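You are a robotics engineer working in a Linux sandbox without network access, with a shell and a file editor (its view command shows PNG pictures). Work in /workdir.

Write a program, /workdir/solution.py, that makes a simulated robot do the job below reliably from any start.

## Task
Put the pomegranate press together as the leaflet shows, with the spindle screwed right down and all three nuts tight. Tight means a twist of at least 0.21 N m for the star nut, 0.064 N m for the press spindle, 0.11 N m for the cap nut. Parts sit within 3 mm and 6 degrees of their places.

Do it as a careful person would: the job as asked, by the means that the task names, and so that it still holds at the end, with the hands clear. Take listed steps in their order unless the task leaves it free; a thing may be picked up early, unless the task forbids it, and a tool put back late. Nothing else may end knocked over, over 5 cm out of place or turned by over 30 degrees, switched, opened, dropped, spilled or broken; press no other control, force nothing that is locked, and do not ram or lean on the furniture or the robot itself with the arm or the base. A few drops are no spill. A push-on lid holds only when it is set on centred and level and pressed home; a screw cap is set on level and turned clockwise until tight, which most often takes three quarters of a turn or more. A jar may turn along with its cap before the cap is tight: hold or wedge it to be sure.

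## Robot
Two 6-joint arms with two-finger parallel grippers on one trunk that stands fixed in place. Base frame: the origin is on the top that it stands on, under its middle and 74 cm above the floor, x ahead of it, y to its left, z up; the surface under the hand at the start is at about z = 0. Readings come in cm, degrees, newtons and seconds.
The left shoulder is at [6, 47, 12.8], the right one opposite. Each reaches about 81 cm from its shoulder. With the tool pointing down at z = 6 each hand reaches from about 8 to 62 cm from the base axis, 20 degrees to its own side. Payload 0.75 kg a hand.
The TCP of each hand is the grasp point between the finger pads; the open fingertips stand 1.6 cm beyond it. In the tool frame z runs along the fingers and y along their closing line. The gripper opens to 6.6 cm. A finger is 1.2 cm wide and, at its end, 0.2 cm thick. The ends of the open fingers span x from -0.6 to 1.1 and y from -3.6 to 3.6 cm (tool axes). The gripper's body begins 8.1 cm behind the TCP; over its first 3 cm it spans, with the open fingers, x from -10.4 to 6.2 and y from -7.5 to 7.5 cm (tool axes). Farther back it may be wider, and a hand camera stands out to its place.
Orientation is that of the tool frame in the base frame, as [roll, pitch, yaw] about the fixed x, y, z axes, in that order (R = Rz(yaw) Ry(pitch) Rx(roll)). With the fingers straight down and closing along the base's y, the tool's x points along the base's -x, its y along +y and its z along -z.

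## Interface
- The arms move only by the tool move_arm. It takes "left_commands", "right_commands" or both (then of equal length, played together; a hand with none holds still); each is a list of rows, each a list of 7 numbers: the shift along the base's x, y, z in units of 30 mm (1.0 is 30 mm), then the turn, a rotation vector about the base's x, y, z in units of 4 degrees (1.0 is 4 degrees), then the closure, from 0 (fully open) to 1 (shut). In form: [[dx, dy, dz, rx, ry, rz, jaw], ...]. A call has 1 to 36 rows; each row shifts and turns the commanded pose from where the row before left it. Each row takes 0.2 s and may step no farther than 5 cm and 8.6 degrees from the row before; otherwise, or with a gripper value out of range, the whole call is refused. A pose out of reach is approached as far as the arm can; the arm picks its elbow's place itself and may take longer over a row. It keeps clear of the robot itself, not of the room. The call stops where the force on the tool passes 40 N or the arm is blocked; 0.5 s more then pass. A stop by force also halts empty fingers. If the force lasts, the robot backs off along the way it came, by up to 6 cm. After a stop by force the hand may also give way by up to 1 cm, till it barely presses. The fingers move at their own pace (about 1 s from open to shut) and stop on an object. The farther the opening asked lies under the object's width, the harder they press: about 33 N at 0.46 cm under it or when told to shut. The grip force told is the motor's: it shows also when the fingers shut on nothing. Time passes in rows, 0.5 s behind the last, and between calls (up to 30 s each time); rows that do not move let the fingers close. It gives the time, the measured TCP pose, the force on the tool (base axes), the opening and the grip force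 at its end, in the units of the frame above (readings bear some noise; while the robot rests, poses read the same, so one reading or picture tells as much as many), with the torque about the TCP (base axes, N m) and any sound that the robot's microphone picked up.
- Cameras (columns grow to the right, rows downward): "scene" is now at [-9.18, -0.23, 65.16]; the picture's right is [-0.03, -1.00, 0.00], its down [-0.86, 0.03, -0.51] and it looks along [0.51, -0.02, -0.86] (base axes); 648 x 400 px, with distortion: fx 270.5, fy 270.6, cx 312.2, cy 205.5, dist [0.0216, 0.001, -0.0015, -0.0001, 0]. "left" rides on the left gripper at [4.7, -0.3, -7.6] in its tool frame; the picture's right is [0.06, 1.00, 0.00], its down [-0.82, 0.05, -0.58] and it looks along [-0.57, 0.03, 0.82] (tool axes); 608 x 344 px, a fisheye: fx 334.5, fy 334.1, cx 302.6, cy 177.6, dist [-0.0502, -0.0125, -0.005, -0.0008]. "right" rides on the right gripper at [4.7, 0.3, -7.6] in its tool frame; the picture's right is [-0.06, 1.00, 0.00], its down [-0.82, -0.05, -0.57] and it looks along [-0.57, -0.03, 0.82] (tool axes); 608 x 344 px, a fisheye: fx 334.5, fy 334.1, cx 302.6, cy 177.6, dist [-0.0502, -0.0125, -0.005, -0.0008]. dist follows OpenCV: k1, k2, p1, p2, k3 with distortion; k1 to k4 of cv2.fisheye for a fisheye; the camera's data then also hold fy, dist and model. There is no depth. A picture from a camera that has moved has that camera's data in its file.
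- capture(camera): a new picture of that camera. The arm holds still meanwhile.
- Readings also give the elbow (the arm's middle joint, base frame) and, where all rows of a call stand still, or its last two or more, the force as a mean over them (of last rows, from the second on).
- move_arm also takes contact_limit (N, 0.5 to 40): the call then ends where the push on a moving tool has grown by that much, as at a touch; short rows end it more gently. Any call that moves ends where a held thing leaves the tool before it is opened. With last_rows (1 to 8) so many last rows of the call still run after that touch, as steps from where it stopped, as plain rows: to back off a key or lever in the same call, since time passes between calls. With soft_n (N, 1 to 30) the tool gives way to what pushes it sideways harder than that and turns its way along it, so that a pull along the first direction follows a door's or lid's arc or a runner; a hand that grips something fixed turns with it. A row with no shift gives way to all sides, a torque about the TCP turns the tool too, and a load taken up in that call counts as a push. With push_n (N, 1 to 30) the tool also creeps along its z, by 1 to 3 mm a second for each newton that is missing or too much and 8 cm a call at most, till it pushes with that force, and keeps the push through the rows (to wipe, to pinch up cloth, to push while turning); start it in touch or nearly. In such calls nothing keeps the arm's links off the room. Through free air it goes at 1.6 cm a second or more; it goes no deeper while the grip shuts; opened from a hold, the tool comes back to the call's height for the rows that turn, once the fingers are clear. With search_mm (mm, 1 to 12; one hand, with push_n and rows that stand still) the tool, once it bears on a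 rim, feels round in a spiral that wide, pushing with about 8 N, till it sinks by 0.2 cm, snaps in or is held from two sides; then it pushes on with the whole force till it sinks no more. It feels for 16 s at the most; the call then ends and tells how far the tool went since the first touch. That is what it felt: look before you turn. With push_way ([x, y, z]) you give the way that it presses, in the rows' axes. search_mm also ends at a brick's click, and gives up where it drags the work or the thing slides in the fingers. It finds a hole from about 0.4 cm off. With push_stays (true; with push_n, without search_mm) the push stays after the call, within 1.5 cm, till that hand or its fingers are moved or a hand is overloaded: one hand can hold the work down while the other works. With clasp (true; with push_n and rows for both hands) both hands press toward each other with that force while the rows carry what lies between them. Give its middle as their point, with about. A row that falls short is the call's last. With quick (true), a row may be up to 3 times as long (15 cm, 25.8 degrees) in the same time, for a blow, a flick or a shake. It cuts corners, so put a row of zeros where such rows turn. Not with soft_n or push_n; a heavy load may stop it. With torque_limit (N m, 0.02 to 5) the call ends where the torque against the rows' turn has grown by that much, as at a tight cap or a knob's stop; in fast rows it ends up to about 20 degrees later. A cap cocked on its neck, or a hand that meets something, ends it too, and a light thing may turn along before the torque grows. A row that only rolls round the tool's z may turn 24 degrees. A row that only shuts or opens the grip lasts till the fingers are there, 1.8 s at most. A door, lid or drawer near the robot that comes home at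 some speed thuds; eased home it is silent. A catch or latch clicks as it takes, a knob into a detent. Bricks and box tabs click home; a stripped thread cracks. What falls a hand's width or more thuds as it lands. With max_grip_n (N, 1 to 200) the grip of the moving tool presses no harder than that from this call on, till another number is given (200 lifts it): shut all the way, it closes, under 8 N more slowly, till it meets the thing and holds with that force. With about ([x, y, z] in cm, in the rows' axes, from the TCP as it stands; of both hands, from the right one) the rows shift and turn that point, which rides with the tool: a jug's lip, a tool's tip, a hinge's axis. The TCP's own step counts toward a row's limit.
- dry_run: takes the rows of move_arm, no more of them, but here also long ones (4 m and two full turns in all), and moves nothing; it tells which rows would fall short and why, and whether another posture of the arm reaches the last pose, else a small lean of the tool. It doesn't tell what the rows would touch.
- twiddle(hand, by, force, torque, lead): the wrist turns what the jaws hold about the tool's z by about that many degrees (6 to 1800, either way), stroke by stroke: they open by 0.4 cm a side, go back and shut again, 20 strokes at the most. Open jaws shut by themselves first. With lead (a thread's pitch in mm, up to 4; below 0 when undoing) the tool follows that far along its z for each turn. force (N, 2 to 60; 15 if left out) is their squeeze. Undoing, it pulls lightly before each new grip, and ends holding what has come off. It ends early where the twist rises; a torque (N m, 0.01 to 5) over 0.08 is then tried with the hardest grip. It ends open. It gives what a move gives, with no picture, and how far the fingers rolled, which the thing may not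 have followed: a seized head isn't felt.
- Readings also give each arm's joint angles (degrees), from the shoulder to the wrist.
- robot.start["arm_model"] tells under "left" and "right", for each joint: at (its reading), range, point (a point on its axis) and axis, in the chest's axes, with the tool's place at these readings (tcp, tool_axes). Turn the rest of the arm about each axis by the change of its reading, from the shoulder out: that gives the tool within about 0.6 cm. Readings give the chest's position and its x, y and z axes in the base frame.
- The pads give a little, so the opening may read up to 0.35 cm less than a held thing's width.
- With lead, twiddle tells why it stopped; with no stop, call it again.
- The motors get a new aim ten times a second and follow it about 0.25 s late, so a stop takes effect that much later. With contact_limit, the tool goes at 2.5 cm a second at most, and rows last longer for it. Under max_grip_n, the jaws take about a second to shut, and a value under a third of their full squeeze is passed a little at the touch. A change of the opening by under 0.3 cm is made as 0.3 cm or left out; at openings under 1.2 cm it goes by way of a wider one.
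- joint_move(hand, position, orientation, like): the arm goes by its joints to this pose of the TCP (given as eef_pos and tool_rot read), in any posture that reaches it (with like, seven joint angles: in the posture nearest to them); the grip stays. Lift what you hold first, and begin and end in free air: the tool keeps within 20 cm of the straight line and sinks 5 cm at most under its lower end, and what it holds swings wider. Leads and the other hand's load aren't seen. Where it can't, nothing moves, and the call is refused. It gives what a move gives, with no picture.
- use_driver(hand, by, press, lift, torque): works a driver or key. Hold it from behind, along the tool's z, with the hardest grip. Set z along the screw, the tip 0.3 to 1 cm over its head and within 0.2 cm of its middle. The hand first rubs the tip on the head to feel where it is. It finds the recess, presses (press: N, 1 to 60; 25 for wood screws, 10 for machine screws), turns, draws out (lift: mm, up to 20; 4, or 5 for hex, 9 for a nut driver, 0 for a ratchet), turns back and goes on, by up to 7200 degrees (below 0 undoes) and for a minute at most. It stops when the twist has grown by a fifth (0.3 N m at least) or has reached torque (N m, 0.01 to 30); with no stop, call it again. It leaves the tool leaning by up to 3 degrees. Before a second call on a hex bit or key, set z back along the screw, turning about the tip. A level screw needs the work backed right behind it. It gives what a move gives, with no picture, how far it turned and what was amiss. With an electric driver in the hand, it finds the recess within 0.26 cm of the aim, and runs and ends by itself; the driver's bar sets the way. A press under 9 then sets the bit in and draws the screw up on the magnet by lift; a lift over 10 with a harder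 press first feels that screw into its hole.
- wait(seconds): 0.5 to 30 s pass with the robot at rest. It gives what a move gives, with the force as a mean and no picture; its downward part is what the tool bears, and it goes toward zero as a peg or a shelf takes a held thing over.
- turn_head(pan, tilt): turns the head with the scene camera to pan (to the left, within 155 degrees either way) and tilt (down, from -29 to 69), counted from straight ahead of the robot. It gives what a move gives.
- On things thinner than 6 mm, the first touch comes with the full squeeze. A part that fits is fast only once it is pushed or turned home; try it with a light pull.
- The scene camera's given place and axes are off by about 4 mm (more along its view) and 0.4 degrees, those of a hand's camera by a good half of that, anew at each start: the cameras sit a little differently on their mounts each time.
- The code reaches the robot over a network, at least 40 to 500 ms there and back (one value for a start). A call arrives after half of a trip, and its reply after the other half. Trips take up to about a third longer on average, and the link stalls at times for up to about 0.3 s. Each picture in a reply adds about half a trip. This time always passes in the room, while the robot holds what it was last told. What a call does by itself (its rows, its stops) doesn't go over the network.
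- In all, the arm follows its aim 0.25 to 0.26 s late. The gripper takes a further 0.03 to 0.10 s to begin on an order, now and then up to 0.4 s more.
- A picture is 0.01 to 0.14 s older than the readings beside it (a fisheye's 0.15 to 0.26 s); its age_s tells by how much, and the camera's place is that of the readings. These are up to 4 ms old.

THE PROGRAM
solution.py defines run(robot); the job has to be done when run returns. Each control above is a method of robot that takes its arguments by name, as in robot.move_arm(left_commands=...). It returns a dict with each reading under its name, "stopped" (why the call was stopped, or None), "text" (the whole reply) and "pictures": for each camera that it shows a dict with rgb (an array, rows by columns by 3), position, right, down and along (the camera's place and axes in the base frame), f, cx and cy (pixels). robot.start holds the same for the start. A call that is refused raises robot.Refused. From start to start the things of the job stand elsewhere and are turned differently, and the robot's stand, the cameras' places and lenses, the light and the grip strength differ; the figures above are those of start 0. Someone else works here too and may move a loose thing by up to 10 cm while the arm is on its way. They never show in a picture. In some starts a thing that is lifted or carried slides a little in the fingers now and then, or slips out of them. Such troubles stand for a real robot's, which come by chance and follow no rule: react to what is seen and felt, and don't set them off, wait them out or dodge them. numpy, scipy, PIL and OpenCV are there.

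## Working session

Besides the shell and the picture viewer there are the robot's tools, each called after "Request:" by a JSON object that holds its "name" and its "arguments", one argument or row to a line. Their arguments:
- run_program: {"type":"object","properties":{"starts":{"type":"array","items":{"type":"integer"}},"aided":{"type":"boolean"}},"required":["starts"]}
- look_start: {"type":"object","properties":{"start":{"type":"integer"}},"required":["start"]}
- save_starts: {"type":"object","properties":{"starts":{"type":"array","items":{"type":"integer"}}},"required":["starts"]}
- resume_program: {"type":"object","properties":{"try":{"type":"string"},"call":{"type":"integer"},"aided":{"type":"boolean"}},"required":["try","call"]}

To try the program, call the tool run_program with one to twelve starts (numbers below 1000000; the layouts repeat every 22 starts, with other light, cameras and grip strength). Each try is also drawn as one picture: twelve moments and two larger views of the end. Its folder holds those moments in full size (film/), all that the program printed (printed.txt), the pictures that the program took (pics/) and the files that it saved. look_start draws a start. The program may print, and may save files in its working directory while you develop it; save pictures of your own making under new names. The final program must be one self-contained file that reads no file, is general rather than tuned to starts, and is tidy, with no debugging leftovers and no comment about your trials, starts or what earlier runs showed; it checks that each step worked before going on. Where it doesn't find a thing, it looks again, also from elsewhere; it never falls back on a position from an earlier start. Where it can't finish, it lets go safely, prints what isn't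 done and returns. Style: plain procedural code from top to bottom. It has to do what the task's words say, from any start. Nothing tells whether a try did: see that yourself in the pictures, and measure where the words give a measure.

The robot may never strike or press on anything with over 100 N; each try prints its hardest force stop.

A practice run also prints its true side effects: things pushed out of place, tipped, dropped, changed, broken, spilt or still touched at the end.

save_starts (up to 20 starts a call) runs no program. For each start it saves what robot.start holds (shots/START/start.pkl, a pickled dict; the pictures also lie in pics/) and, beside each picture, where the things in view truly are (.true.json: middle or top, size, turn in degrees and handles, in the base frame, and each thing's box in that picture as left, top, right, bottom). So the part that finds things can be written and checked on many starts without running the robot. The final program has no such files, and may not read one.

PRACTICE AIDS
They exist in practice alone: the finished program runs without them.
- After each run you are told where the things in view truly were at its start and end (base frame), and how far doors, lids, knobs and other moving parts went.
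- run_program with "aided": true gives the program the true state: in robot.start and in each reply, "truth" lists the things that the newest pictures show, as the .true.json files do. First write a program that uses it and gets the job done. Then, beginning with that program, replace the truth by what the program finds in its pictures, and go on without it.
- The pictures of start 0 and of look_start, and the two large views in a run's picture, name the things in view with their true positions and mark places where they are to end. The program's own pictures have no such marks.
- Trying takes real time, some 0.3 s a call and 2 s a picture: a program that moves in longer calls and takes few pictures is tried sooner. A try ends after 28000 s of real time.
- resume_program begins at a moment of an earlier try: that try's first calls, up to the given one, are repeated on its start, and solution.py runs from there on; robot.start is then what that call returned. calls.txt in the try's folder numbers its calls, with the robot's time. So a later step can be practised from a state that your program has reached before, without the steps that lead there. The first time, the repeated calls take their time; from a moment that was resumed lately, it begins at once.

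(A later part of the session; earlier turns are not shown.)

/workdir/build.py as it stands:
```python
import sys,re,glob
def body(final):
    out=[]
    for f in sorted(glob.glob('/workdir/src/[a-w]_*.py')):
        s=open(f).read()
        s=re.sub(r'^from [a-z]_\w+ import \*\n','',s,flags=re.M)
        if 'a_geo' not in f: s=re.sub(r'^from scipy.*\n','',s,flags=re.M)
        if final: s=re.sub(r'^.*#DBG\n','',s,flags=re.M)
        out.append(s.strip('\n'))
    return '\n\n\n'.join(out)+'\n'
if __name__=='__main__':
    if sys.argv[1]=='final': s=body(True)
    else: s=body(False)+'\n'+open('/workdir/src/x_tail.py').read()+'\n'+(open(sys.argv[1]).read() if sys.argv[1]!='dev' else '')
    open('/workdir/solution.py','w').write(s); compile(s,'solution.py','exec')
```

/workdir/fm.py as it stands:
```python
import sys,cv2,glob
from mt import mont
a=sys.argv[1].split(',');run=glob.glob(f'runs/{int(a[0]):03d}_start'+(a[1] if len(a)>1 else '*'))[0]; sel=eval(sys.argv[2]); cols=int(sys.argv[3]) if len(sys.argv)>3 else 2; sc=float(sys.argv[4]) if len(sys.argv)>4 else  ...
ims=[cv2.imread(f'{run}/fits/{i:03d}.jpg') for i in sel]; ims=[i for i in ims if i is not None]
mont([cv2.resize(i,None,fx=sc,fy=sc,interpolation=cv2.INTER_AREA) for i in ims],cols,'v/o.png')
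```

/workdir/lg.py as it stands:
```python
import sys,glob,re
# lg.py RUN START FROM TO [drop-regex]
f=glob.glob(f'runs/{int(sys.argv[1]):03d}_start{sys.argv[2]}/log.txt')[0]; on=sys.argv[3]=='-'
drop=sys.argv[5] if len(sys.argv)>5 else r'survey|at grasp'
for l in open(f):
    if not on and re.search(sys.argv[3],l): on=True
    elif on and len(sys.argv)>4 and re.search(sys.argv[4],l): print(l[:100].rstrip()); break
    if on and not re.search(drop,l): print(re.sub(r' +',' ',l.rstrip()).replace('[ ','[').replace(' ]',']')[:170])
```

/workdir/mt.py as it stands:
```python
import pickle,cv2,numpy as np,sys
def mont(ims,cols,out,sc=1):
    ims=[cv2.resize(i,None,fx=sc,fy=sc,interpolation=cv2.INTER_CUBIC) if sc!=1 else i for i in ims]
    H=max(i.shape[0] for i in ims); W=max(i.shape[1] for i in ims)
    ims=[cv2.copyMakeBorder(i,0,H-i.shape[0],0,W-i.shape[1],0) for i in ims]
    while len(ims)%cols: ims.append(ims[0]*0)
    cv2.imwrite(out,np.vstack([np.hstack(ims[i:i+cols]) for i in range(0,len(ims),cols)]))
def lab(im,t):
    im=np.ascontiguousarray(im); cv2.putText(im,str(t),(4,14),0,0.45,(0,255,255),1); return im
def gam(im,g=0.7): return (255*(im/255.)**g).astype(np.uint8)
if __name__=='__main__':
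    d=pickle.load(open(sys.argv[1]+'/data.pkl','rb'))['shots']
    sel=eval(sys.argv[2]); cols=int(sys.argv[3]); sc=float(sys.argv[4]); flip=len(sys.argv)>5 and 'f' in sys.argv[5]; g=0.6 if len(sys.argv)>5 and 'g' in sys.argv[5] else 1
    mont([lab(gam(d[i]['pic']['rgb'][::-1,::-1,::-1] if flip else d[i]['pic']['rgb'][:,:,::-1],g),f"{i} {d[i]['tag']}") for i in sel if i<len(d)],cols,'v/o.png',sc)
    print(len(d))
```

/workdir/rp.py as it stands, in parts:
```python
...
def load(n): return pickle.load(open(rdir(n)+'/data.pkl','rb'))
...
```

View /workdir/v/o.png

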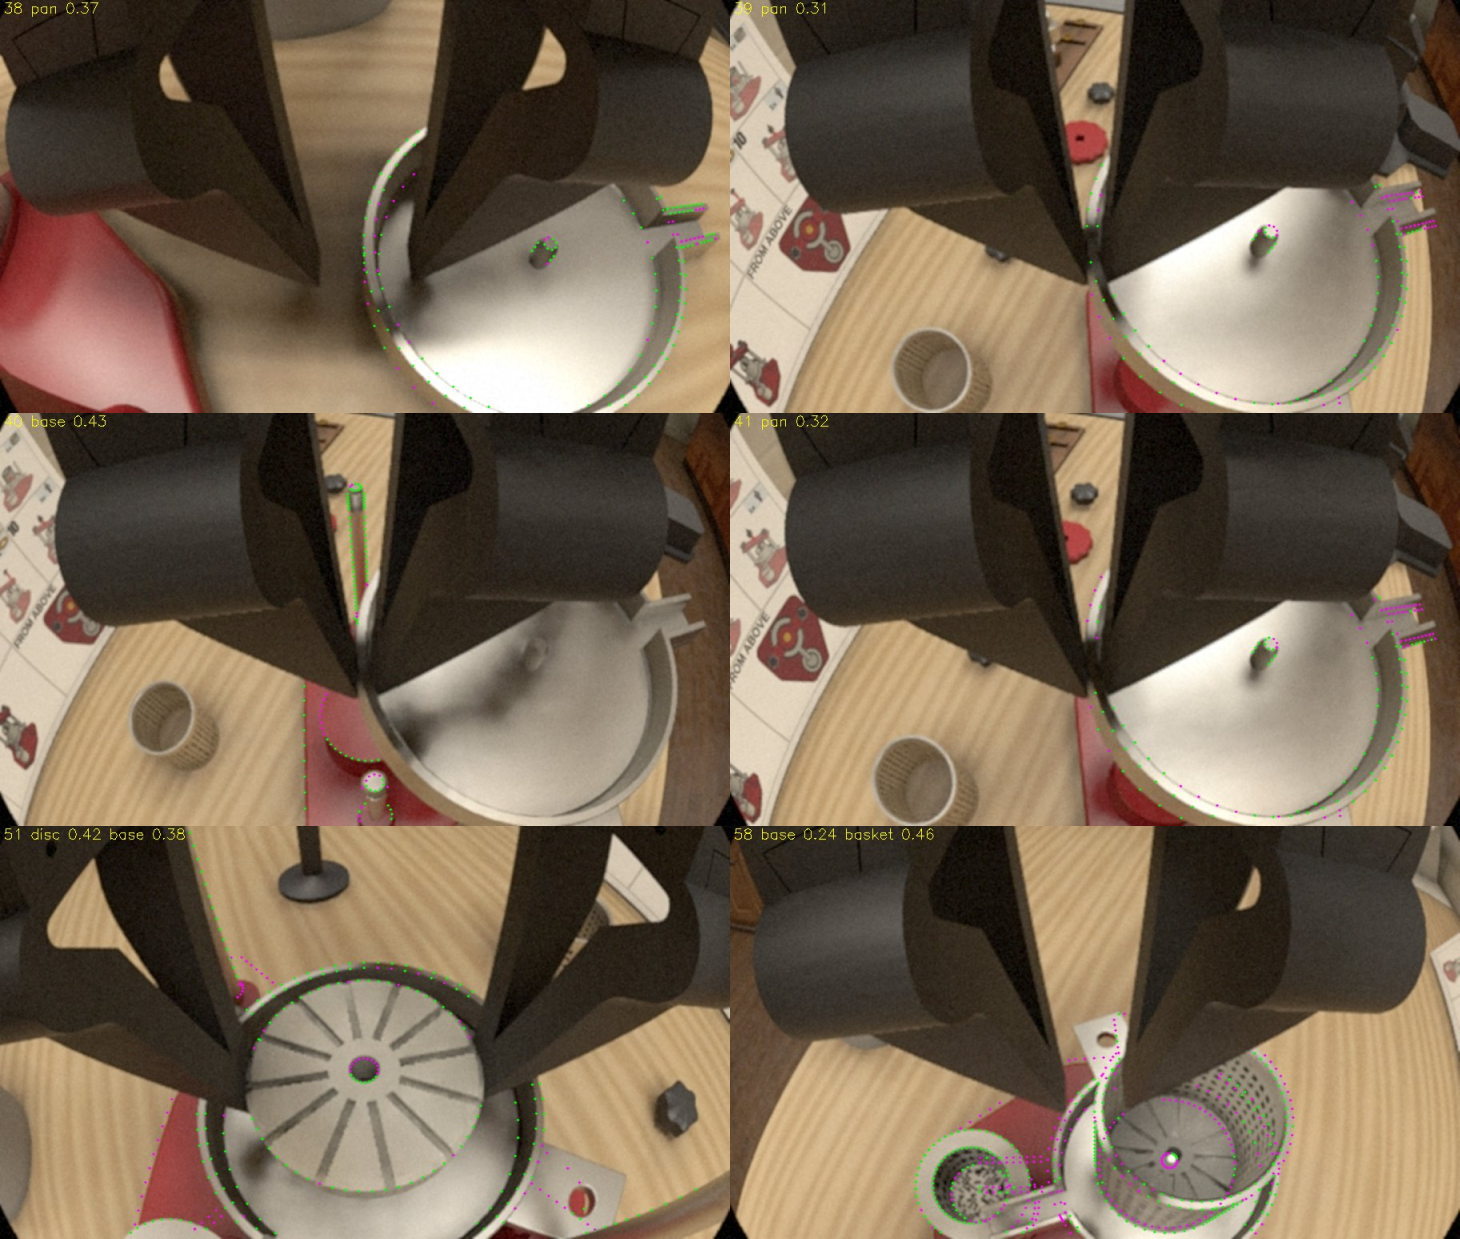

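```bash
cd /workdir && for s in 66 70; do echo "#### $s"; python lg.py 21 $s '== washer 2' 'XXX' 'survey|at grasp|look|sweep' | sed -E 's/(0\.[0-9]{3})[0-9]+/\1/g' | head -90; done
```

```text
#### 66
== washer 2 call 433 shot 94 t=1008.4
 grasp 2.8
 gap 3.02 19.2
 line up 0.51 0.42 [-0.02 -0. 0.94 0.25 0.66 -4.89]
 est-true (mid) [0.03 0.11 0.13] tilt 0.4 0.0 yaw
 wiggled -0.34
 wiggled -0.38
 first stroke -0.66 0.062 [-5.2, -2.1, 1.7]
 regrip 0.51 [-0.08 0.41 0.84] | true [-6.72 0.03 18.4] tilt 0 yaw 117 base [29.9 -9.5 -95.]
 stroke 149 2.95 0.069 [3.1, 5.5, -1.2] None
 regrip 0.49 [0.05 0.13 1.04] | true [-6.82 0.02 18.3] tilt 0 yaw 173 base [29.8 -9.5 -95.]
 stroke 149 2.95 0.079 [3.2, 7.4, -0.1] None
 regrip 0.49 [0.1 0.13 0.77] | true [-6.82 0.02 18.2] tilt 0 yaw -126 base [29.8 -9.5 -95.]
 stroke 149 2.95 0.078 [0.2, 3.1, -3.5] None
 regrip 0.5 [-0. 0.07 0.93] | true [-6.82 0.02 18.1] tilt 0 yaw -65 base [29.8 -9.5 -95.]
 stroke 149 2.95 0.037 [2.6, 8.4, -0.2] None
 regrip 0.51 [0.06 -0.02 0.6] | true [-6.82 0.02 18.] tilt 0 yaw -7 base [29.8 -9.5 -95.]
 stroke 149 2.95 0.037 [1.5, 5.6, -3.2] None
 regrip 0.51 [0.05 -0.02 0.51] | true [-6.82 0.02 17.9] tilt 0 yaw 52 base [29.8 -9.5 -95.]
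 stroke -84 2.84 -0.011 [-0.3, 0.4, -0.2] stopped in row 4 (right hand): the torque grew by the amount asked; the commanded pose is now the measured one
 tighten [[-82.5 -79.7 -76.8 -73.9 -70.6 -67.9 -64.9 -61.7 -58.8 -55.7 -52.9 -50. -46.7 -43.9 -41.1 -37.8 -34.9 -32. -29.2 -25.7 -23.1 -19.9 -16.9 -14.1 -10.7 -7.9 -4.8 -
 22. 25. 28. 31.1 34. 37.3 39.9 42.9 45.9 48.9 52. 55.1 58. 60.8 63.7 66.7 69.7 73.1 76. 78.8 81.8 84.6 87.8 90.5 93.4 96.7 99.6 102.5 105.4 108.2 111.5 114.4 117.3 120.3
 126.6 129.4 132.5 135.5 138.7 141.8 144.7 147.9 151. 153.8 157. 160.]
 [0.03 0.07 0.07 0.05 0.06 0.1 0.13 0.12 0.16 0.1 0.1 0.1 0.07 0.13 0.08 0.12 0.14 0.1 0.11 0.08 0.12 0.13 0.11 0.11 0.09 0.06 0.1 0.06 0.07 0.08 0.07 0.06 0.07 0.07 0.1
 0.04 0.09 0.05 0.08 0.07 0.06 0.09 0.08 0.1 0.11 0.08 0.08 0.09 0.09 0.08 0.13 0.1 0.06 0.06 0.19 0.14 0.17 0.13 0.15 0.15 0.18 0.2 0.19 0.17 0.2 0.2 0.19 0.18 0.23 0.17
 0.22 0.2 0.15 0.13 0.13 0.15 0.09 0.16 0.12 0.14 0.1 0.09]] [10.0, 22.0, 6.3] None
 regrip 0.28 [-0. 0.36 0.35] | true [-6.89 -0.04 17.8] tilt 0 yaw 117 base [29.6 -9.6 -100.]
 tighten [[-136.7 -133.9 -131. -128.1 -124.9 -122.1 -118.9 -115.9 -112.9 -109.8 -107. -103.9 -100.9 -97.8 -95. -91.9 -88.9 -85.8 -82.9 -80.1 -76.7 -74.1 -70.8 -68.1 -65. 
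 -47.4 -44.7 -41.8 -38.9]
 [0.04 0.06 0.05 0.06 0.09 0.06 0.04 0.07 0.09 0.05 0.04 0.05 0.07 0.07 0.08 0.06 0.05 0.09 0.05 0.06 0.08 0.09 0.07 0.1 0.14 0.08 0.16 0.14 0.17 0.21
 0.24 0.25 0.28 0.33]] [1.9, 3.1, 0.0] None
 seated 0.09 [0.1 0.12 -0.58] 0.3 | true [-6.89 -0.04 17.7] tilt 0 yaw 19 base [29.6 -9.6 -100.]
== star 1 call 649 shot 107 t=1305.5
 grasp 2.91
 gap 3.02 17.8
 line up 0.56 0.21 [0.02 0. 0.9 0.08 0.2 -0.09]
 est-true (mid) [0.18 -0.69 0.18] tilt 0.6 0.0 yaw
 wiggled -0.06
 wiggled -1.05
 first stroke -1.2 0.182 [1.6, 9.2, 0.5]
 !! 676 move_arm None ['heard: thud']
 regrip 0.12 [0.05 0.12 -0.21] | true [-6.89 -0. 17.7] tilt 0 yaw 18 base [31.2 -9.3 -96.]
 stroke 149 1.44 0.040 [1.1, 0.6, 10.6] None
 regrip 0.13 [0.09 0.15 -1.16] | true [-6.89 -0. 17.7] tilt 0 yaw 18 base [31.2 -9.3 -96.]
 !! 693 move_arm stopped in row 5 (right hand): the force on the tool passed its limit at 40 N (the readings are from after the stop); the commanded pose is now the measu
 stroke 148 1.12 0.090 [2.5, 7.9, 19.8] None
 regrip 0.04 [-0.02 -0.01 -0.53] | true [-6.86 -0.03 17.7] tilt 0 yaw 18 base [29.4 -11.2 -112.]
 stroke -8 0.0 -0.013 [0.8, -0.2, 0.2] stopped in row 19 (right hand): the torque grew by the amount asked; the commanded pose is now the measured one
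 tighten [[-5.9 -2.8 0.1 3.7 6.4 9.4 12.3 15.5 18.3 21.4 24.3 27.1 30.4 33.3 36.2 39.2 42.6 45.6 48.3 51.5 54.3 57.3 60.4 63.4 66.1 69.3 72.5 75.5 78. 80.8 83.9 86.4 89.6
 98.3 101.2 104.3 107.1 109.8 113. 116. 118.9 121.7 124.8 127.8 130.6 133.7 136.7 139.6 142.5 145.5 148.9 151.3 154.5 157.5 160.1]
 [0.04 0.09 0.02 0.05 0.07 0.12 0.09 0.12 0.1 0.1 0.11 0.17 0.16 0.16 0.15 0.19 0.13 0.17 0.12 0.08 0.09 0.12 0.09 0.06 0.05 0.04 -0. -0.01 0.08 0.14 0.14 0.14 0.17 0.16 
 0.13 0.15 0.18 0.13 0.17 0.13 0.18 0.1 0.13 0.07 0.07 0.08 0.02 0.04 0.04 0.06 0.02 -0.01 -0.04 0.01 -0.01 -0.02]] [5.1, -1.6, 4.7] None
 regrip 0.12 [0.08 0.04 -0.42] | true [-6.82 0.08 17.7] tilt 0 yaw 19 base [28.4 -11.1 -117.]
 stroke 151 0.0 0.002 [-2.6, -3.6, -0.1] None
 regrip 0.12 [-0.01 0.03 -0.76] | true [-6.82 0.08 17.7] tilt 0 yaw 19 base [28.4 -11.1 -117.]
 stroke 151 0.0 0.024 [0.0, 0.8, 0.9] None
 regrip 0.1 [-0.04 0.06 -1.48] | true [-6.82 0.08 17.7] tilt 0 yaw 18 base [28.4 -11.2 -117.]
 stroke 151 0.0 0.052 [0.7, 1.1, 1.8] None
 regrip 0.08 [0. 0. -1.5] | true [-6.82 0.08 17.7] tilt 0 yaw 18 base [28.4 -11.2 -117.]
 stroke -90 0.0 -0.011 [-0.8, -0.2, -0.9] stopped in row 9 (right hand): the torque grew by the amount asked; the commanded pose is now the measured one
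 tighten [[-87.7 -85.2 -82.4 -79.4 -76.5 -73.3 -70.4 -67.4 -64.6 -61.4 -58.1 -54.7 -51.9 -48.8 -45.6 -42.3 -39.3 -35.8 -32.9 -29.6 -26.5 -23. -20.2 -17. -13.9 -10.7 -8.7 
 19.5 22.4 25.8 29.1 32.9 35.5 38.6 42. 45.3 48.5 51.6 54.8 57.4 60.9 64.2 67.2 70.6 73.1 76.6 79.3 82.4 85.6 87.7 90.4 93.3 96.5 99.3 102.4 105.5 108.7 111.4 114.4 117.3
 125.9 129.2 131.9 135. 138.2 141.1 143.8 147. 149.7 153.1 155.8 158.8 161.7]
 [0.08 0.11 0.15 0.16 0.15 0.17 0.22 0.19 0.19 0.23 0.16 0.15 0.16 0.14 0.1 0.11 0.07 0.06 0.08 0.07 0.03 -0.03 0.01 0.01 0.05 0.04 0.17 0.24 0.2 0.2 0.21 0.25 0.25 0.25 
 0.21 0.23 0.2 0.17 0.13 0.14 0.11 0.15 0.05 0.05 0.04 0.07 0.04 0.02 0.03 -0.02 0. 0. -0. 0.01 -0.01 0. 0.11 0.26 0.21 0.23 0.23 0.25 0.24 0.22 0.22 0.25 0.24 0.21 0.26
 0.22 0.19 0.17 0.18 0.11 0.13 0.14 0.1 0.08 0.1 0.04 0.02 -0.]] [2.8, -8.4, 4.4] None
 regrip 0.13 [0.06 0.02 -1.63] | true [-6.82 0.03 17.7] tilt 0 yaw 19 base [28.1 -11.2 -119.]
 stroke 152 0.0 -0.004 [-4.1, -5.2, -1.6] None
 regrip 0.17 [0. 0.05 -2.04] | true [-6.82 0.03 17.7] tilt 0 yaw 19 base [28.1 -11.2 -119.]
 stroke -87 0.0 -0.003 [-1.9, -3.2, -2.6] stopped in row 10 (right hand): the torque grew by the amount asked; the commanded pose is now the measured one
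 tighten [[-86.2 -83.5 -80.6 -78. -74.7 -72.1 -69.2 -66.2 -63.5 -60.1 -57.2 -54.7 -51. -48.3 -45.3 -42.3 -39.4 -36.4 -33.6 -30.2 -27.3 -23.9 -21.3 -18.4 -14.9 -12. -9.3 -
 [0.15 0.2 0.26 0.24 0.26 0.23 0.28 0.3 0.25 0.26 0.23 0.24 0.2 0.14 0.18 0.19 0.14 0.16 0.14 0.07 0.08 0.09 0.1 0.03 -0.02 -0.01 0.11 0.22 0.27 0.3 0.28 0.31 0.37]] [8.9
 seated 0.14 [0.08 0.01 -2.62] 0.2 | true [-6.76 0. 17.7] tilt 0 yaw 19 base [27.3 -11. -124.]
== star 2 call 976 shot 122 t=1822.7
 grasp 0.09
 handover right 0.32 [9.1 -16.16]
 gap 2.48 33.0
 !! 991 move_arm stopped in row 9 (right hand): the held thing left the tool; the commanded pose is now the measured one []
Trouble: spindle slipped out of the fingers.
 grasp -9
 handover left -9 None
Trouble: the spindle can't be taken.
 grasp -9
 handover left -9 None
Trouble: the spindle can't be taken.
 grasp -9
 handover left -9 None
Trouble: the spindle can't be taken.
 grasp -9
 handover left -9 None
#### 70
== washer 2 call 421 shot 90 t=913.5
 grasp 2.44
 gap 3.0 18.8
 line up 0.47 0.43 [0.04 0.01 0.92 0.34 0.43 -5.99]
 est-true (mid) [-0.13 0.09 0.26] tilt 0.4 1.0 yaw
 wiggled 0.18
 wiggled -0.5
 first stroke -0.76 0.021 [-6.2, -5.5, -0.2]
 regrip 0.49 [-0.02 -0.06 0.99] | true [-6.78 -0.05 18.4] tilt 0 yaw 158 base [36. -15.3 -93.]
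 stroke -95 2.67 -0.038 [2.7, 1.9, 0.2] stopped in row 4 (right hand): the torque grew by the amount asked; the commanded pose is now the measured one
 tighten [[-92.4 -89.9 -86.8 -84. -80.4 -78. -74.7 -71.5 -69. -65.9 -63. -60. -56.9 -53.9 -51. -47.9 -45. -41.8 -38.9 -35.9 -33. -29.8 -26.7 -23.7 -20.7 -17.8 -14.9 -12. 
 12.1 15.4 18.5 21.5 24.2 27. 29.9 33.4 36.1 39.1 42.1 44.9 48.2 50.8 54. 56.7 59.7 63.1 65.9 68.6 71.7 74.9 77.9 80.9 83.7 86.7 89.9 92.5 95.6 98.7 101.6 104.7 107.9 110
 116.9 119.8 123. 126.1 129.3 132.1 135.2 138. 141. 144.2 146.9 150. 153.4 156.1 159.3 162.3]
 [0.1 0.13 0.09 0.14 0.1 0.17 0.16 0.15 0.13 0.15 0.16 0.19 0.17 0.14 0.16 0.2 0.15 0.2 0.15 0.14 0.11 0.16 0.16 0.12 0.11 0.17 0.15 0.16 0.13 0.13 0.13 0.06 0.07 0.13 0.
 0.09 0.09 0.08 0.09 0.11 0.15 0.12 0.16 0.13 0.13 0.15 0.12 0.13 0.18 0.19 0.17 0.19 0.23 0.19 0.25 0.24 0.2 0.24 0.24 0.23 0.27 0.27 0.26 0.2 0.29 0.26 0.27 0.21 0.19 0
 0.25 0.2 0.15 0.2 0.16 0.17 0.12 0.14 0.14 0.12 0.13 0.06 0.09 0.09 0.04 0.09]] [5.1, 13.4, 3.9] None
 regrip 0.46 [0.06 0.02 0.93] | true [-6.7 0.12 18.3] tilt 0 yaw 7 base [35. -14.7 -96.]
 tighten [[-134. -131.1 -128.4 -125.2 -122. -119.2 -116.3 -113. -110.2 -107. -104.2 -101.4 -98.2 -95.2 -92.3 -89.2 -86.4 -83.1 -80.2 -77.3 -74. -71. -68. -65.4 -62.2 -59.
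 -44.3 -41. -38.1 -35.2 -32.3 -29.1 -26.3 -22.9 -20.4 -16.8 -13.9 -11.1 -8.1 -5.2 -2.2 0.7 4.1 6.7 10. 13. 15.8 19.2 22. 25. 27.8 31. 34. 37. 40.1 43.2
 45.9 49. 52. 55.1 57.9 61.2 64. 67.1 70. 72.9 76.1 78.9 81.9 85. 88. 91. 94.1 96.9 100. 102.9 105.7 108.8 111.8 114.7 117.7 120.8 123.8 126.9 130. 132.9
 136.1 138.9 141.7 144.8 147.7 150.6 153.7 156.7 159.8 162.8]
 [0.03 0.02 0.06 0. 0.07 0.04 0.05 0.07 0.05 0.03 0.03 0.04 0.06 0.03 0.07 0.06 0.02 0. 0.01 0.07 0.03 0.03 0.05 0.04 0.04 0.01 0.04 0.05 0.08 0.07
 0.04 0.07 0.05 0.03 0.02 0.06 0.08 0.07 0. 0.03 0.06 0.03 0.06 0.05 0.05 0.03 0.05 0.06 0.07 0.08 0.05 0.1 0.02 0.05 0.09 0.07 0.1 0.03 0.06 0.08
 0.02 0.07 0.04 0.07 0.05 0.05 0.06 0.06 0.05 0.04 0.07 0.05 0.09 0.05 0.06 0.04 0.04 0.05 0.06 0.04 0.02 0.05 0.03 0.07 0.03 0.08 0.03 0.02 0.03 0.08
 0.05 0.02 0.06 0.1 0.08 0.07 0.02 0.04 0.08 0.08]] [1.1, 3.4, -1.7] None
 regrip 0.52 [0.04 0.32 0.89] | true [-6.78 -0.09 18.2] tilt 0 yaw 89 base [34.9 -14.7 -96.]
 stroke 150 2.94 0.039 [-3.0, -4.1, -16.2] None
 regrip 0.51 [0.02 0.17 0.78] | true [-6.82 0.02 18.1] tilt 0 yaw 164 base [34.8 -14.6 -95.]
 stroke 149 2.94 0.019 [0.6, 3.1, -5.4] None
 regrip 0.5 [0.02 0.04 0.68] | true [-6.82 0.02 18.] tilt 0 yaw -137 base [34.8 -14.6 -95.]
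 stroke 150 2.94 0.042 [2.5, 4.0, -6.8] None
 regrip 0.51 [0.01 0.04 0.55] | true [-6.82 0.02 17.9] tilt 0 yaw -76 base [34.8 -14.6 -95.]
 stroke 149 2.94 0.019 [-1.7, 0.3, -11.9] None
 regrip 0.5 [0.01 -0.02 0.49] | true [-6.82 -0.08 17.8] tilt 0 yaw -16 base [34.8 -14.6 -95.]
 stroke 100 2.94 -0.090 [-1.4, -2.2, 0.1] stopped in row 32 (right hand): the torque grew by the amount asked; the commanded pose is now the measured one
 tighten [[101.2 104.1 107. 110. 112.5 115.3 118.7]
 [0.12 0.2 0.21 0.25 0.23 0.29 0.35]] [1.2, 0.7, -1.7] None
 seated 0.18 [-0.12 0.03 0.31] 0.4 | true [-6.82 0.02 17.7] tilt 0 yaw 75 base [34.8 -14.6 -95.]
== star 1 call 731 shot 103 t=1329.8
 grasp 2.88
 gap 3.0 19.1
 line up 0.54 0.4 [0.02 0. 0.89 0.03 0.35 -0.07]
 est-true (mid) [0.08 0.11 0.21] tilt 1.6 1.0 yaw
 wiggled -0.29
 wiggled -0.33
 first stroke -0.68 0.048 [-5.0, -4.6, 15.7]
 regrip 0.47 [0.04 0.13 0.94] | true [6.82 0.11 18.4] tilt 0 yaw 78 base [34.8 -14.6 -95.]
 stroke 149 2.9 0.089 [5.2, 5.8, 1.3] None
 regrip 0.47 [0.03 0.12 0.83] | true [6.78 -0.02 18.3] tilt 0 yaw 141 base [34.9 -14.6 -94.]
 stroke -111 2.9 -0.038 [2.0, 2.1, 3.4] stopped in row 6 (right hand): the torque grew by the amount asked; the commanded pose is now the measured one
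 tighten [[-108.8 -106.1 -103.3 -100.3 -97.2 -94.6 -91.2 -87.9 -85. -81.9 -79.3 -76.1 -73.1 -70.3 -67. -64.1 -61.1 -57.9 -54.8 -51.9 -48.8 -45.8 -42.5 -39.8 -36.6 -33.5 -
 -18.5 -15.2 -12.3 -9. -6.1 -2.9 -0.1 2.7 5.9 8.6 11.9 15.2 18.1 21.2 24.1 27.2 29.8 33. 35.9 38.9 42.1 45.1 48.1 50.9 53.9 56.8 59.8 63.2 66.1 68.9
 71.6 74.7 77.8 80.8 84. 87. 89.8 92.9 95.9 98.7 101.6 104.7 107.7 110.5 113.5 116.8 119.6 122.2 125.7 128.6 131.5 134.4 137.4 140.4 143.6 146.5 149.5 152.5 155.2 158.5
 161.3]
 [0.14 0.11 0.13 0.14 0.08 0.12 0.15 0.16 0.17 0.17 0.2 0.19 0.17 0.15 0.15 0.13 0.18 0.19 0.15 0.17 0.17 0.15 0.13 0.11 0.18 0.12 0.1 0.1 0.09 0.09
 0.11 0.09 0.09 0.1 0.03 0.06 0.1 0.06 0.05 0.07 0.06 0.07 0.03 -0.03 0.02 0.04 0.02 0.08 0.05 0.02 0.01 -0.01 0.03 0.05 0.03 -0. 0.03 0.04 0.06 0.03
 0.07 0.09 0.04 0.07 0.03 0.04 0.04 0.05 0.06 0.07 0.1 0.06 0.06 0.1 0.08 0.06 0.09 0.09 0.09 0.07 0.1 0.08 0.1 0.08 0.04 0.04 0.06 0.06 0.07 0.09
 0.08]] [4.5, 7.6, 9.3] None
 regrip 0.08 [-0.04 -0.05 1.28] | true [6.8 0.03 18.1] tilt 0 yaw 121 base [33.5 -17.5 -113.]
 stroke 149 0.0 -0.038 [0.3, 1.2, 1.5] None
 regrip 0.1 [0.09 0.08 1.19] | true [6.8 0.03 18.1] tilt 0 yaw 80 base [33.5 -17.5 -113.]
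 stroke 149 0.0 -0.000 [-0.9, -0.7, -0.3] None
 regrip 0.15 [0.11 0.03 1.38] | true [6.79 0.02 18.] tilt 0 yaw -138 base [33.8 -18. -116.]
 stroke 150 0.0 0.029 [-2.2, -1.1, -0.1] None
 regrip 0.12 [0.01 0.08 1.2] | true [6.79 0.02 18.] tilt 0 yaw 121 base [33.8 -18. -116.]
 stroke 149 0.0 0.029 [-2.2, -1.2, -0.2] None
 regrip 0.13 [0.01 -0.12 1.51] | true [6.79 0.02 18.] tilt 0 yaw 77 base [33.8 -18. -116.]
 stroke 150 0.0 0.028 [-4.7, -3.3, -2.8] None
 regrip 0.11 [0.09 -0.05 1.69] | true [6.79 0.02 18.] tilt 0 yaw 77 base [33.8 -18. -116.]
 stroke 150 0.0 0.000 [-0.3, -1.4, 0.5] None
 regrip 0.13 [0.01 -0.09 1.85] | true [6.79 0.02 18.] tilt 0 yaw 77 base [33.8 -18. -116.]
 stroke 150 0.0 0.009 [-1.6, -1.4, -0.5] None
 regrip 0.15 [0.08 -0.02 1.86] | true [6.79 0.02 18.] tilt 0 yaw 77 base [33.8 -18. -116.]
 stroke 150 0.0 -0.049 [0.0, 0.2, 1.9] None
 regrip 0.14 [0.09 0.01 1.97] | true [6.79 0.02 18.] tilt 0 yaw 77 base [33.8 -18. -116.]
 stroke 150 0.0 0.030 [1.7, 2.1, 2.5] None
 regrip 0.11 [0.07 0.09 1.37] | true [6.79 0.02 18.] tilt 0 yaw 77 base [33.8 -18. -116.]
 stroke 149 0.0 -0.001 [1.1, 1.1, 1.6] None
 regrip 0.11 [0.11 -0.05 1.7] | true [6.79 0.02 18.] tilt 0 yaw 77 base [33.8 -18. -116.]
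 stroke 149 0.0 0.029 [-0.2, 0.0, 0.9] None
 regrip 0.1 [0.08 -0.04 2.16] | true [6.79 0.02 18.] tilt 0 yaw 77 base [33.8 -18. -116.]
 stroke 149 0.0 -0.009 [0.3, -0.5, 0.3] None
 regrip 0.09 [0.05 -0.08 2.62] | true [6.79 0.02 18.] tilt 0 yaw 77 base [33.8 -18. -116.]
 stroke 149 0.0 0.009 [3.2, 1.6, 1.7] None
 regrip 0.13 [-0.03 0.08 2.25] | true [6.79 0.02 18.] tilt 0 yaw 77 base [33.8 -18. -116.]
 stroke 149 0.0 0.020 [3.0, 2.1, 2.6] None
 regrip 0.12 [0.01 -0.03 2.31] | true [6.79 0.02 18.] tilt 0 yaw 77 base [33.8 -18. -116.]
 stroke 150 0.0 -0.019 [-1.4, -1.6, -0.7] None
 regrip 0.11 [-0.02 0.07 2.24] | true [6.79 0.02 18.] tilt 0 yaw 77 base [33.8 -18. -116.]
 stroke 150 0.0 -0.019 [-2.0, -2.4, -2.7] None
```

```bash
cd /workdir && for s in 68 81 83 73 75; do echo "#### $s"; python lg.py 21 $s '== washer 2' 'XXX' 'survey|at grasp|look|sweep|^ *[-0-9\[]|stroke -?[0-9]|regrip|tighten' | sed -E 's/(0\.[0-9]{3})[0-9]+/\1/g' | uniq | head -52; done
```

```text
#### 68
== washer 2 call 387 shot 82 t=889.9
 grasp 2.9
 gap 3.01 19.6
 line up 0.49 0.34 [-0.01 0. 0.91 0.07 0.42 0.]
 est-true (mid) [0.02 0.14 0.32] tilt 0.5 0.0 yaw
 wiggled 0.07
 wiggled -0.72
 seated 0.39 [0.08 0.01 0.29] 0.1 | true [-6.81 0.09 17.7] tilt 0 yaw -112 base [26.2 -30.2 -124.]
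== star 1 call 491 shot 95 t=1076.6
 grasp 2.69
 gap 3.01 19.4
 line up 0.49 0.32 [0.03 0. 0.9 0.08 0.56 0.02]
 est-true (mid) [-0.16 0.11 0.27] tilt 0.4 0.0 yaw
 wiggled -0.19
 wiggled -0.87
 seated 0.29 [0.02 0. 0.37] 0.2 | true [6.75 -0.03 17.7] tilt 0 yaw -16 base [26.3 -30.8 -128.]
== star 2 call 605 shot 108 t=1342.0
 grasp 1.73
 gap 2.43 33.2
 line up 0.32 0.4 [0.36 -0. 1.05 -0.49 -0.99 1.59]
 est-true (mid) [0.35 0.22 0.51] tilt 0.5 1.0 yaw
 down 1.5 0.13 1.37 [0.01 0.06] [-2.8, 1.0, -0.3]
 down 0.0 0 0.15 [0.14 -0.04] [3.2, -2.6, 9.2]
 seated 0.28 [0.09 -0.09 0.3] 0.5 | true [9.65 26.48 0.8] tilt 0 yaw 54 base [26.3 -30.8 -128.]
== stood call 634 shot 114 t=1398.2
 grasp 2.97
 gap 2.46 33.1
 line up 0.21 0.36 [-0.01 -0.06 0.69 -0.42 2.94 -0.38]
 est-true (mid) [0.06 0.01 -0.03] tilt 1.4 3.0 yaw
 wiggled -0.06
 wiggled -0.17
Trouble: the spindle does not take the thread.
 grasp 2.97
Trouble: the spindle is not where it was seen.
 grasp -9
 handover right 1.87 [9.7 -12.]
Trouble: the spindle is not where it was seen.
 grasp 1.66
Trouble: the spindle is not where it was seen.
 grasp 2.72
Trouble: the spindle is not where it was seen.
 grasp -9
 handover right 1.93 [9.7 -12.]
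Trouble: the spindle is not where it was seen.
Not fitted: spindle, grip, cap.
#### 81
== washer 2 call 475 shot 102 t=1108.7
 grasp 2.87
 gap 2.99 19.5
 line up 0.48 0.35 [-0.01 -0.01 0.92 0.09 0.44 -4.44]
 est-true (mid) [-0.05 0.06 0.29] tilt 0.5 1.0 yaw
 wiggled -0.26
 wiggled -0.4
 seated 0.17 [0.06 0.1 -0.55] 0.2 | true [-6.78 0.02 17.7] tilt 0 yaw -93 base [30.1 -10.5 -113.]
== star 1 call 578 shot 115 t=1298.6
 grasp 2.89
 gap 2.99 18.8
 line up 0.51 0.35 [-0.03 -0.01 0.89 0.26 0.45 -0.2]
 est-true (mid) [-0.09 0.1 0.35] tilt 0.3 0.0 yaw
 wiggled -0.17
 wiggled -0.37
 seated 0.37 [0.1 -0.07 0.17] 0.3 | true [6.86 -0.09 17.7] tilt 0 yaw -35 base [30.3 -10.6 -112.]
== star 2 call 678 shot 128 t=1483.3
 grasp 2.97
 gap 2.48 33.4
 line up 0.28 0.3 [0.15 0.01 0.53 0.77 -1.09 0.85]
 est-true (mid) [0.08 0.02 0.25] tilt 0.7 1.0 yaw
 wiggled 0.28
 wiggled 0.25
Trouble: the spindle does not take the thread.
 grasp 2.97
Trouble: the spindle is not where it was seen.
 grasp 1.44
Trouble: the spindle is not where it was seen.
 grasp -9
 handover left -9 None
Trouble: the spindle can't be taken.
 grasp -9
 handover left -9 None
Trouble: the spindle can't be taken.
 grasp -9
 handover left -9 None
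Trouble: the spindle can't be taken.
Not fitted: spindle, grip, cap.
#### 83
== washer 2 call 458 shot 96 t=1088.2
 grasp 2.89
 gap 3.0 21.0
 line up 0.55 0.45 [0.02 0. 0.89 0.21 0.66 0.03]
 est-true (mid) [0.12 0.11 0.25] tilt 0.2 1.0 yaw
 wiggled 0.08
 wiggled -0.55
 seated 0.46 [0.04 -0.03 0.34] 0.2 | true [-6.8 0. 17.7] tilt 0 yaw 157 base [35.4 -14.9 -90.]
== star 1 call 565 shot 109 t=1292.5
 grasp -9
 handover right 1.3 [38.5 -31.5]
 gap 3.0 20.6
 gap 3.0 21.0
 line up 0.55 0.45 [0.01 0. 0.92 0.15 0.45 -0.09]
 est-true (mid) [0.03 0.07 0.24] tilt 0.2 1.0 yaw
 wiggled 0.14
 wiggled -0.28
 seated 0.41 [0.04 -0.07 0.18] 0.3 | true [6.76 -0.12 17.7] tilt 0 yaw 102 base [35.5 -14.9 -89.]
== star 2 call 693 shot 126 t=1555.0
 grasp 2.98
 gap 2.49 20.9
 line up 0.34 0.42 [-0.05 -0.03 0.62 -0.94 -0.03 -0.58]
 est-true (mid) [0.02 -0.01 -0.04] tilt 0.5 0.0 yaw
 wiggled -0.32
 wiggled -0.97
 seated 0.32 [0.03 0.04 0.28] 0.2 | true [-0.04 0. 13.8] tilt 0 yaw 1 base [35.5 -14.9 -89.]
== spindle call 816 shot 140 t=1849.7
 grasp 3.0
 gap 5.55 21.0
 line up 0.25 0.48 [0.43 -0.02 1.16 -0.25 1.64 -0.41]
 est-true (mid) [0.26 0.07 0.47] tilt 2.5 1.0 yaw
 down 1.7 0.13 2.71 [-0.02 -0.13] [-6.9, -6.4, 6.5]
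 down 1.7 0.22 1.99 [-0.09 0.12] [-4.9, -5.4, 4.2]
 down 1.05 0 1.73 [-0.08 0.17] [2.0, 2.5, 8.9]
 down 1.05 0.22 1.71 [-0.08 0.15] [-4.6, -6.4, 6.6]
 down 1.05 0.35 1.68 [-0.06 0.19] [-8.7, -11.0, 1.8]
 down 1.05 0.55 1.64 [-0.07 0.15] [-4.9, -6.3, 7.6]
 line up 0.26 0.5 [0.88 0.04 0.89 0.57 4.76 -0.87]
 est-true (mid) [0.7 0.07 0.38] tilt 0.9 7.0 yaw
 down 1.7 0.13 2.72 [-0.1 -0.16] [-3.8, -2.6, 4.1]
 down 1.7 0.22 2.72 [-0.05 -0.25] [-5.1, -4.3, 3.1]
 down 1.7 0.35 2.72 [-0.13 -0.19] [-4.9, -3.8, 3.7]
 down 1.7 0.55 2.62 [-0.11 -0.28] [-3.4, -1.4, 3.5]
 line up 0.28 0.48 [0.94 0.03 0.8 1.12 7.93 -1.87]
 est-true (mid) [0.75 0.15 0.4] tilt 0.4 7.0 yaw
 down 1.7 0.13 2.53 [0.01 -0.08] [-6.5, -3.2, 7.1]
 down 1.7 0.22 2.49 [0.01 -0.25] [-4.2, -1.1, 6.9]
 down 1.7 0.35 2.46 [0.16 -0.3] [-3.3, -0.3, 8.2]
 down 1.7 0.55 2.4 [0.08 -0.4] [-5.3, -1.6, 3.8]
Trouble: the grip does not go into its place.
 grasp 2.45
 !! 882 move_arm None ['heard: thud']
#### 73
== washer 2 call 431 shot 92 t=1052.2
 grasp 2.23
 gap 3.02 18.3
 line up 0.52 0.4 [-0.02 0.01 0.89 0.24 0.53 -0.]
 est-true (mid) [-0.03 -0.02 0.19] tilt 0.2 0.0 yaw
 wiggled 0.17
 wiggled -0.47
 seated 0.5 [-0.03 -0.05 0.33] 0.5 | true [-6.76 0. 17.7] tilt 0 yaw 48 base [40. -16.8 -97.]
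== star 1 call 533 shot 105 t=1268.7
 grasp 2.89
 gap 3.02 17.9
 line up 0.52 0.35 [0.01 0.01 0.9 0.44 0.62 0.04]
 est-true (mid) [0.04 0.04 0.17] tilt 0.4 0.0 yaw
 wiggled 0.04
 wiggled -0.8
 seated 0.36 [-0.01 0.02 0.2] 0.2 | true [6.73 0.05 17.7] tilt 0 yaw -119 base [40. -16.9 -97.]
== star 2 call 639 shot 118 t=1482.9
 grasp 1.44
 gap 2.44 32.3
 line up 0.33 0.0 [0.39 -0.03 1.31 -0.12 1.07 -0.02]
Trouble: the spindle or its place is not seen as it should be.
 grasp 2.8
 gap 2.44 32.2
 line up 0.29 0.36 [0.43 -0.02 1.36 -0.24 -2.39 -2.42]
 est-true (mid) [0.07 -0.22 -0.13] tilt 3.1 2.0 yaw
 down 1.5 0.13 1.35 [-0.02 -0.12] [-0.5, -0.3, -0.3]
 down 0.0 0 -0.04 [-0.03 -0.19] [0.9, 2.5, 4.5]
 seated 0.26 [0.08 0.01 -0.17] 1.0 | true [22.11 9.39 0.8] tilt 0 yaw -169 base [40. -16.9 -97.]
== stood call 696 shot 130 t=1621.5
 grasp 2.98
 gap 2.44 31.7
 line up 0.24 0.39 [0.06 -0.02 0.53 -1.27 1.51 -0.74]
 est-true (mid) [0.01 -0.06 0.01] tilt 0.3 1.0 yaw
 wiggled -0.5
 wiggled -1.06
 seated 0.24 [0.04 -0.05 -0.08] 0.4 | true [-0.02 0.02 13.8] tilt 0 yaw -142 base [40. -16.9 -97.]
== spindle call 804 shot 144 t=1844.2
 grasp -9
 handover right 1.38 [14.5 -12.]
Trouble: the grip can't be taken that way.
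 grasp -9
 handover right 1.39 [14.5 -12.]
Trouble: the grip can't be taken that way.
 grasp -9
 handover right 1.39 [14.5 -12.]
Trouble: the grip can't be taken that way.
 grasp -9
 handover right 1.39 [14.5 -12.]
Trouble: the grip can't be taken that way.
 grasp -9
 handover right 1.39 [14.5 -12.]
Trouble: the grip can't be taken that way.
#### 75
== washer 2 call 363 shot 80 t=821.3
 grasp 2.87
 gap 3.01 19.4
 line up 0.51 0.37 [-0.12 0. 0.9 0.13 0.42 0.98]
 est-true (mid) [-0.01 0.09 0.35] tilt 0.4 1.0 yaw
 wiggled -0.19
 wiggled -0.24
 seated 0.45 [0.08 -0.04 0.27] 0.3 | true [-6.81 -0.02 17.7] tilt 0 yaw -175 base [36.1 -13.7 -99.]
== star 1 call 468 shot 93 t=1024.6
 grasp 2.9
 gap 3.01 19.4
 line up 0.54 0.35 [-0.01 0. 0.89 0.59 0.6 -0.15]
 est-true (mid) [0.09 -0.01 0.2] tilt 0.4 1.0 yaw
 wiggled -0.34
 wiggled -0.38
 seated 0.37 [0.12 -0.08 0.28] 0.3 | true [6.85 0.01 17.7] tilt 0 yaw -129 base [36.1 -13.7 -99.]
== star 2 call 572 shot 106 t=1220.5
 grasp 0.94
Trouble: the spindle can't be taken that way.
 grasp -9
 handover right -9 None
Trouble: the spindle can't be taken.
 grasp -9
 handover right -9 None
Trouble: the spindle can't be taken.
 grasp -9
 handover right -9 None
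Trouble: the spindle can't be taken.
 grasp -9
 handover right -9 None
Trouble: the spindle can't be taken.
 grasp -9
 handover right -9 None
Trouble: the spindle can't be taken.
Not fitted: spindle, grip, cap.
```

```bash
cd /workdir && cat runs/021_start76/printed.txt | head -30; grep -h "gap\|stroke" runs/021_start*/log.txt | grep -E "^ +stroke" | awk '{print $3}' | sort | uniq -c | sort -k2 -n | tr '\n' ';'
```

```text
['== cap call 928 shot 153 t=2067.0'] ['The press is put together.']
     45 0.0;      1 1.12;      1 1.44;      1 2.02;      1 2.06;      3 2.08;      1 2.1;      1 2.12;      7 2.49;     15 2.5;      1 2.52;      1 2.55;      1 2.67;      1 2.71;      1 2.84;      2 2.9;     54 2.94;     13 2.95;     17 2.96;      4 2.98;      1 3.0;      2 3.03;      2 3.04;
```

```bash
cd /workdir && cat rp.py; python - <<'E'
import json,glob
f=sorted(glob.glob('shots/*/*.true.json'))[:1] or sorted(glob.glob('shots/*/pics/*.true.json'))
seen={}
for g in sorted(glob.glob('shots/*/pics/*.true.json'))+f:
    d=json.load(open(g))
    d=d if isinstance(d,list) else d.get('things',d)
    for o in d:
        seen.setdefault(o['name'],o)
for n,o in seen.items(): print(n,{k:v for k,v in o.items() if k not in('name','box','centre','yaw')})
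E
python fm.py 21,76 '[97,98,99,100,136,137,138,139,140]' 3 .6
```

```text
import sys,pickle,glob
exec(open('/workdir/build.py').read().split("if __name__")[0])
exec(body(False)); exec(open('/workdir/src/x_tail.py').read())
def rdir(n): return glob.glob(f'/workdir/runs/{n:03d}_*' if isinstance(n,int) else f'/workdir/runs/{n[0]:03d}_start{n[1]}')[0]
def load(n): return pickle.load(open(rdir(n)+'/data.pkl','rb'))
def state(n,name): return thaw(open(rdir(n)+f'/state_{name}.pkl','rb').read())
def shot(n,i):
    "job (as it was when the picture was taken), view and record of a recorded picture"
    s=pickle.load(open(rdir(n)+f'/shots/{i:03d}.pkl','rb')); p=s['pic']; p['rgb']=cv2.imdecode(p['rgb'],1); job=thaw(s['job'])
    job.robot=Record(capture=lambda camera:{'pictures':{camera:p}},truth=s['truth'],known=truth_things(s['truth']))
    v=make_view(p,frame(shifted(camera_pose(p),job.head_shift))) if s['cam']=='scene' else hand_view(job,job.arms[s['cam']])
    return job,v,s
from mt import mont
def over(view,bodies,solids=(),sc=1.5,crop=False,tag=''):
    im=cv2.resize((255*(view.rgb[:,:,::-1]/255.)**.75).astype(np.uint8),None,fx=sc,fy=sc,interpolation=cv2.INTER_CUBIC); P=[]
    for b in bodies:
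        e=visible_edges(view,b,list(bodies)+list(solids))
        if not len(e.index): continue
        find_edges(e,2); w=edge_errors(e,1.0)[2]; P.append((e.pixels+.5)*sc-.5)
        for p,ww in zip(P[-1],w): cv2.circle(im,tuple(np.round(p*16).astype(int)),16,(0,255,0) if ww>.15 else (255,0,255),-1,cv2.LINE_AA,4)
    if crop and P:
        P=np.vstack(P); a=np.maximum(P.min(0)-25,0).astype(int); b=(P.max(0)+25).astype(int); im=im[a[1]:b[1],a[0]:b[0]]
    im=im[::-1,::-1].copy() if view.lens.fisheye else im
    cv2.putText(im,str(tag),(4,16),0,.6,(0,255,255),1); return im
def dimfit(sights,P,Sg,reaches=(4,3,2,2,1.5)):
    "bodies with .make(P) are rebuilt; frames with sigma are free"
    keys=list(Sg); P0=dict(P); free=[]
    for view,bodies,_ in sights:
        for f in chain(view.camera)+[g for b in bodies for g in chain(b)]:
            if f.sigma.any() and not any(f is g for g in free): free.append(f)
    allb={id(b):b for _,bs,os_ in sights for b in bs+os_ if hasattr(b,'make')}
    sigma=np.r_[np.maximum(np.concatenate([f.sigma for f in free]),1e-5),[Sg[k] for k in keys]]
    for reach in reaches:
      for tol in reach*np.array([.6,.4]):
        made={}
        for b in allb.values():
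            if b.make not in made: made[b.make]=[b.make(P)]+[b.make({**P,k:P[k]+.01}) for k in keys]
            b.shape=made[b.make][0]
        H=np.diag(sigma**-2.); pull=H@np.r_[np.concatenate([as_six(inv(f.prior)@f.T) for f in free]),[P[k]-P0[k] for k in keys]]
        for view,bodies,others in sights:
            for b in bodies:
                e=visible_edges(view,b,bodies+others)
                if not len(e.index): continue
                find_edges(e,reach); placed,err,w,g=edge_errors(e,tol); J=edge_jacobian(e,placed,g,free); K=np.zeros((len(err),len(keys)))
                if hasattr(b,'make'):
                    T=world(b); eye=apply(inv(T),world(view.camera)[:3,3])
                    for j,sh in enumerate(made[b.make][1:]): K[:,j]=(((edges_seen_from(sh,eye)[0][e.index]-e.points)@T[:3,:3].T)*g).sum(1)/.01
                J=np.c_[J,K]; W=J.T*w/tol**2; H+=W@J; pull+=W@err
        st=np.linalg.solve(H,-pull)
        for i,f in enumerate(free): f.T=f.T@from_six(st[6*i:6*i+6])
        for j,k in enumerate(keys): P[k]+=st[6*len(free)+j]
    sd=np.sqrt(np.diag(np.linalg.inv(H)))[6*len(free):]
    print({k:f'{P[k]:.3f}~{s:.3f}' for k,s in zip(keys,sd)})
search=_search
press base {'size': [18.0, 17.2, 19.0], 'tilt': 0, 'foot_top_z': [0.0, 19.0]}
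juice cup {'size': [4.8, 4.8, 4.0], 'tilt': 0, 'foot_top_z': [0.0, 4.0]}
seed catcher {'size': [5.4, 5.4, 2.0], 'tilt': 0, 'foot_top_z': [0.0, 2.0]}
juice pan {'size': [16.4, 12.5, 1.6], 'tilt': 0, 'foot_top_z': [0.0, 1.6]}
drain disc {'size': [5.5, 5.5, 1.2], 'tilt': 0, 'foot_top_z': [0.0, 1.2]}
press basket {'size': [6.3, 6.1, 5.5], 'tilt': 0, 'foot_top_z': [0.0, 5.5]}
press plunger {'size': [5.4, 5.4, 5.8], 'tilt': 0, 'foot_top_z': [0.0, 5.8]}
spacer tube {'size': [1.6, 1.6, 9.1], 'tilt': 0, 'foot_top_z': [0.8, 9.9]}
crossbar {'size': [16.4, 3.2, 1.8], 'tilt': 0, 'foot_top_z': [0.0, 1.8]}
washer {'size': [1.6, 1.6, 0.2], 'tilt': 0, 'foot_top_z': [1.6, 1.8]}
hand grip {'size': [5.7, 5.7, 1.2], 'tilt': 0, 'foot_top_z': [0.0, 1.2]}
star nut {'size': [3.1, 3.1, 1.8], 'tilt': 0, 'foot_top_z': [0.0, 1.8]}
press spindle {'size': [2.6, 2.6, 8.2], 'tilt': 90, 'foot_top_z': [-0.3, 2.9]}
cap nut {'size': [2.2, 2.2, 1.8], 'tilt': 0, 'foot_top_z': [0.0, 1.9]}
tasting pick {'size': [1.4, 1.4, 7.6], 'tilt': 2, 'foot_top_z': [0.5, 8.1]}
peg holder {'size': [24.0, 6.0, 3.0], 'tilt': 0, 'foot_top_z': [0.0, 3.0]}
```

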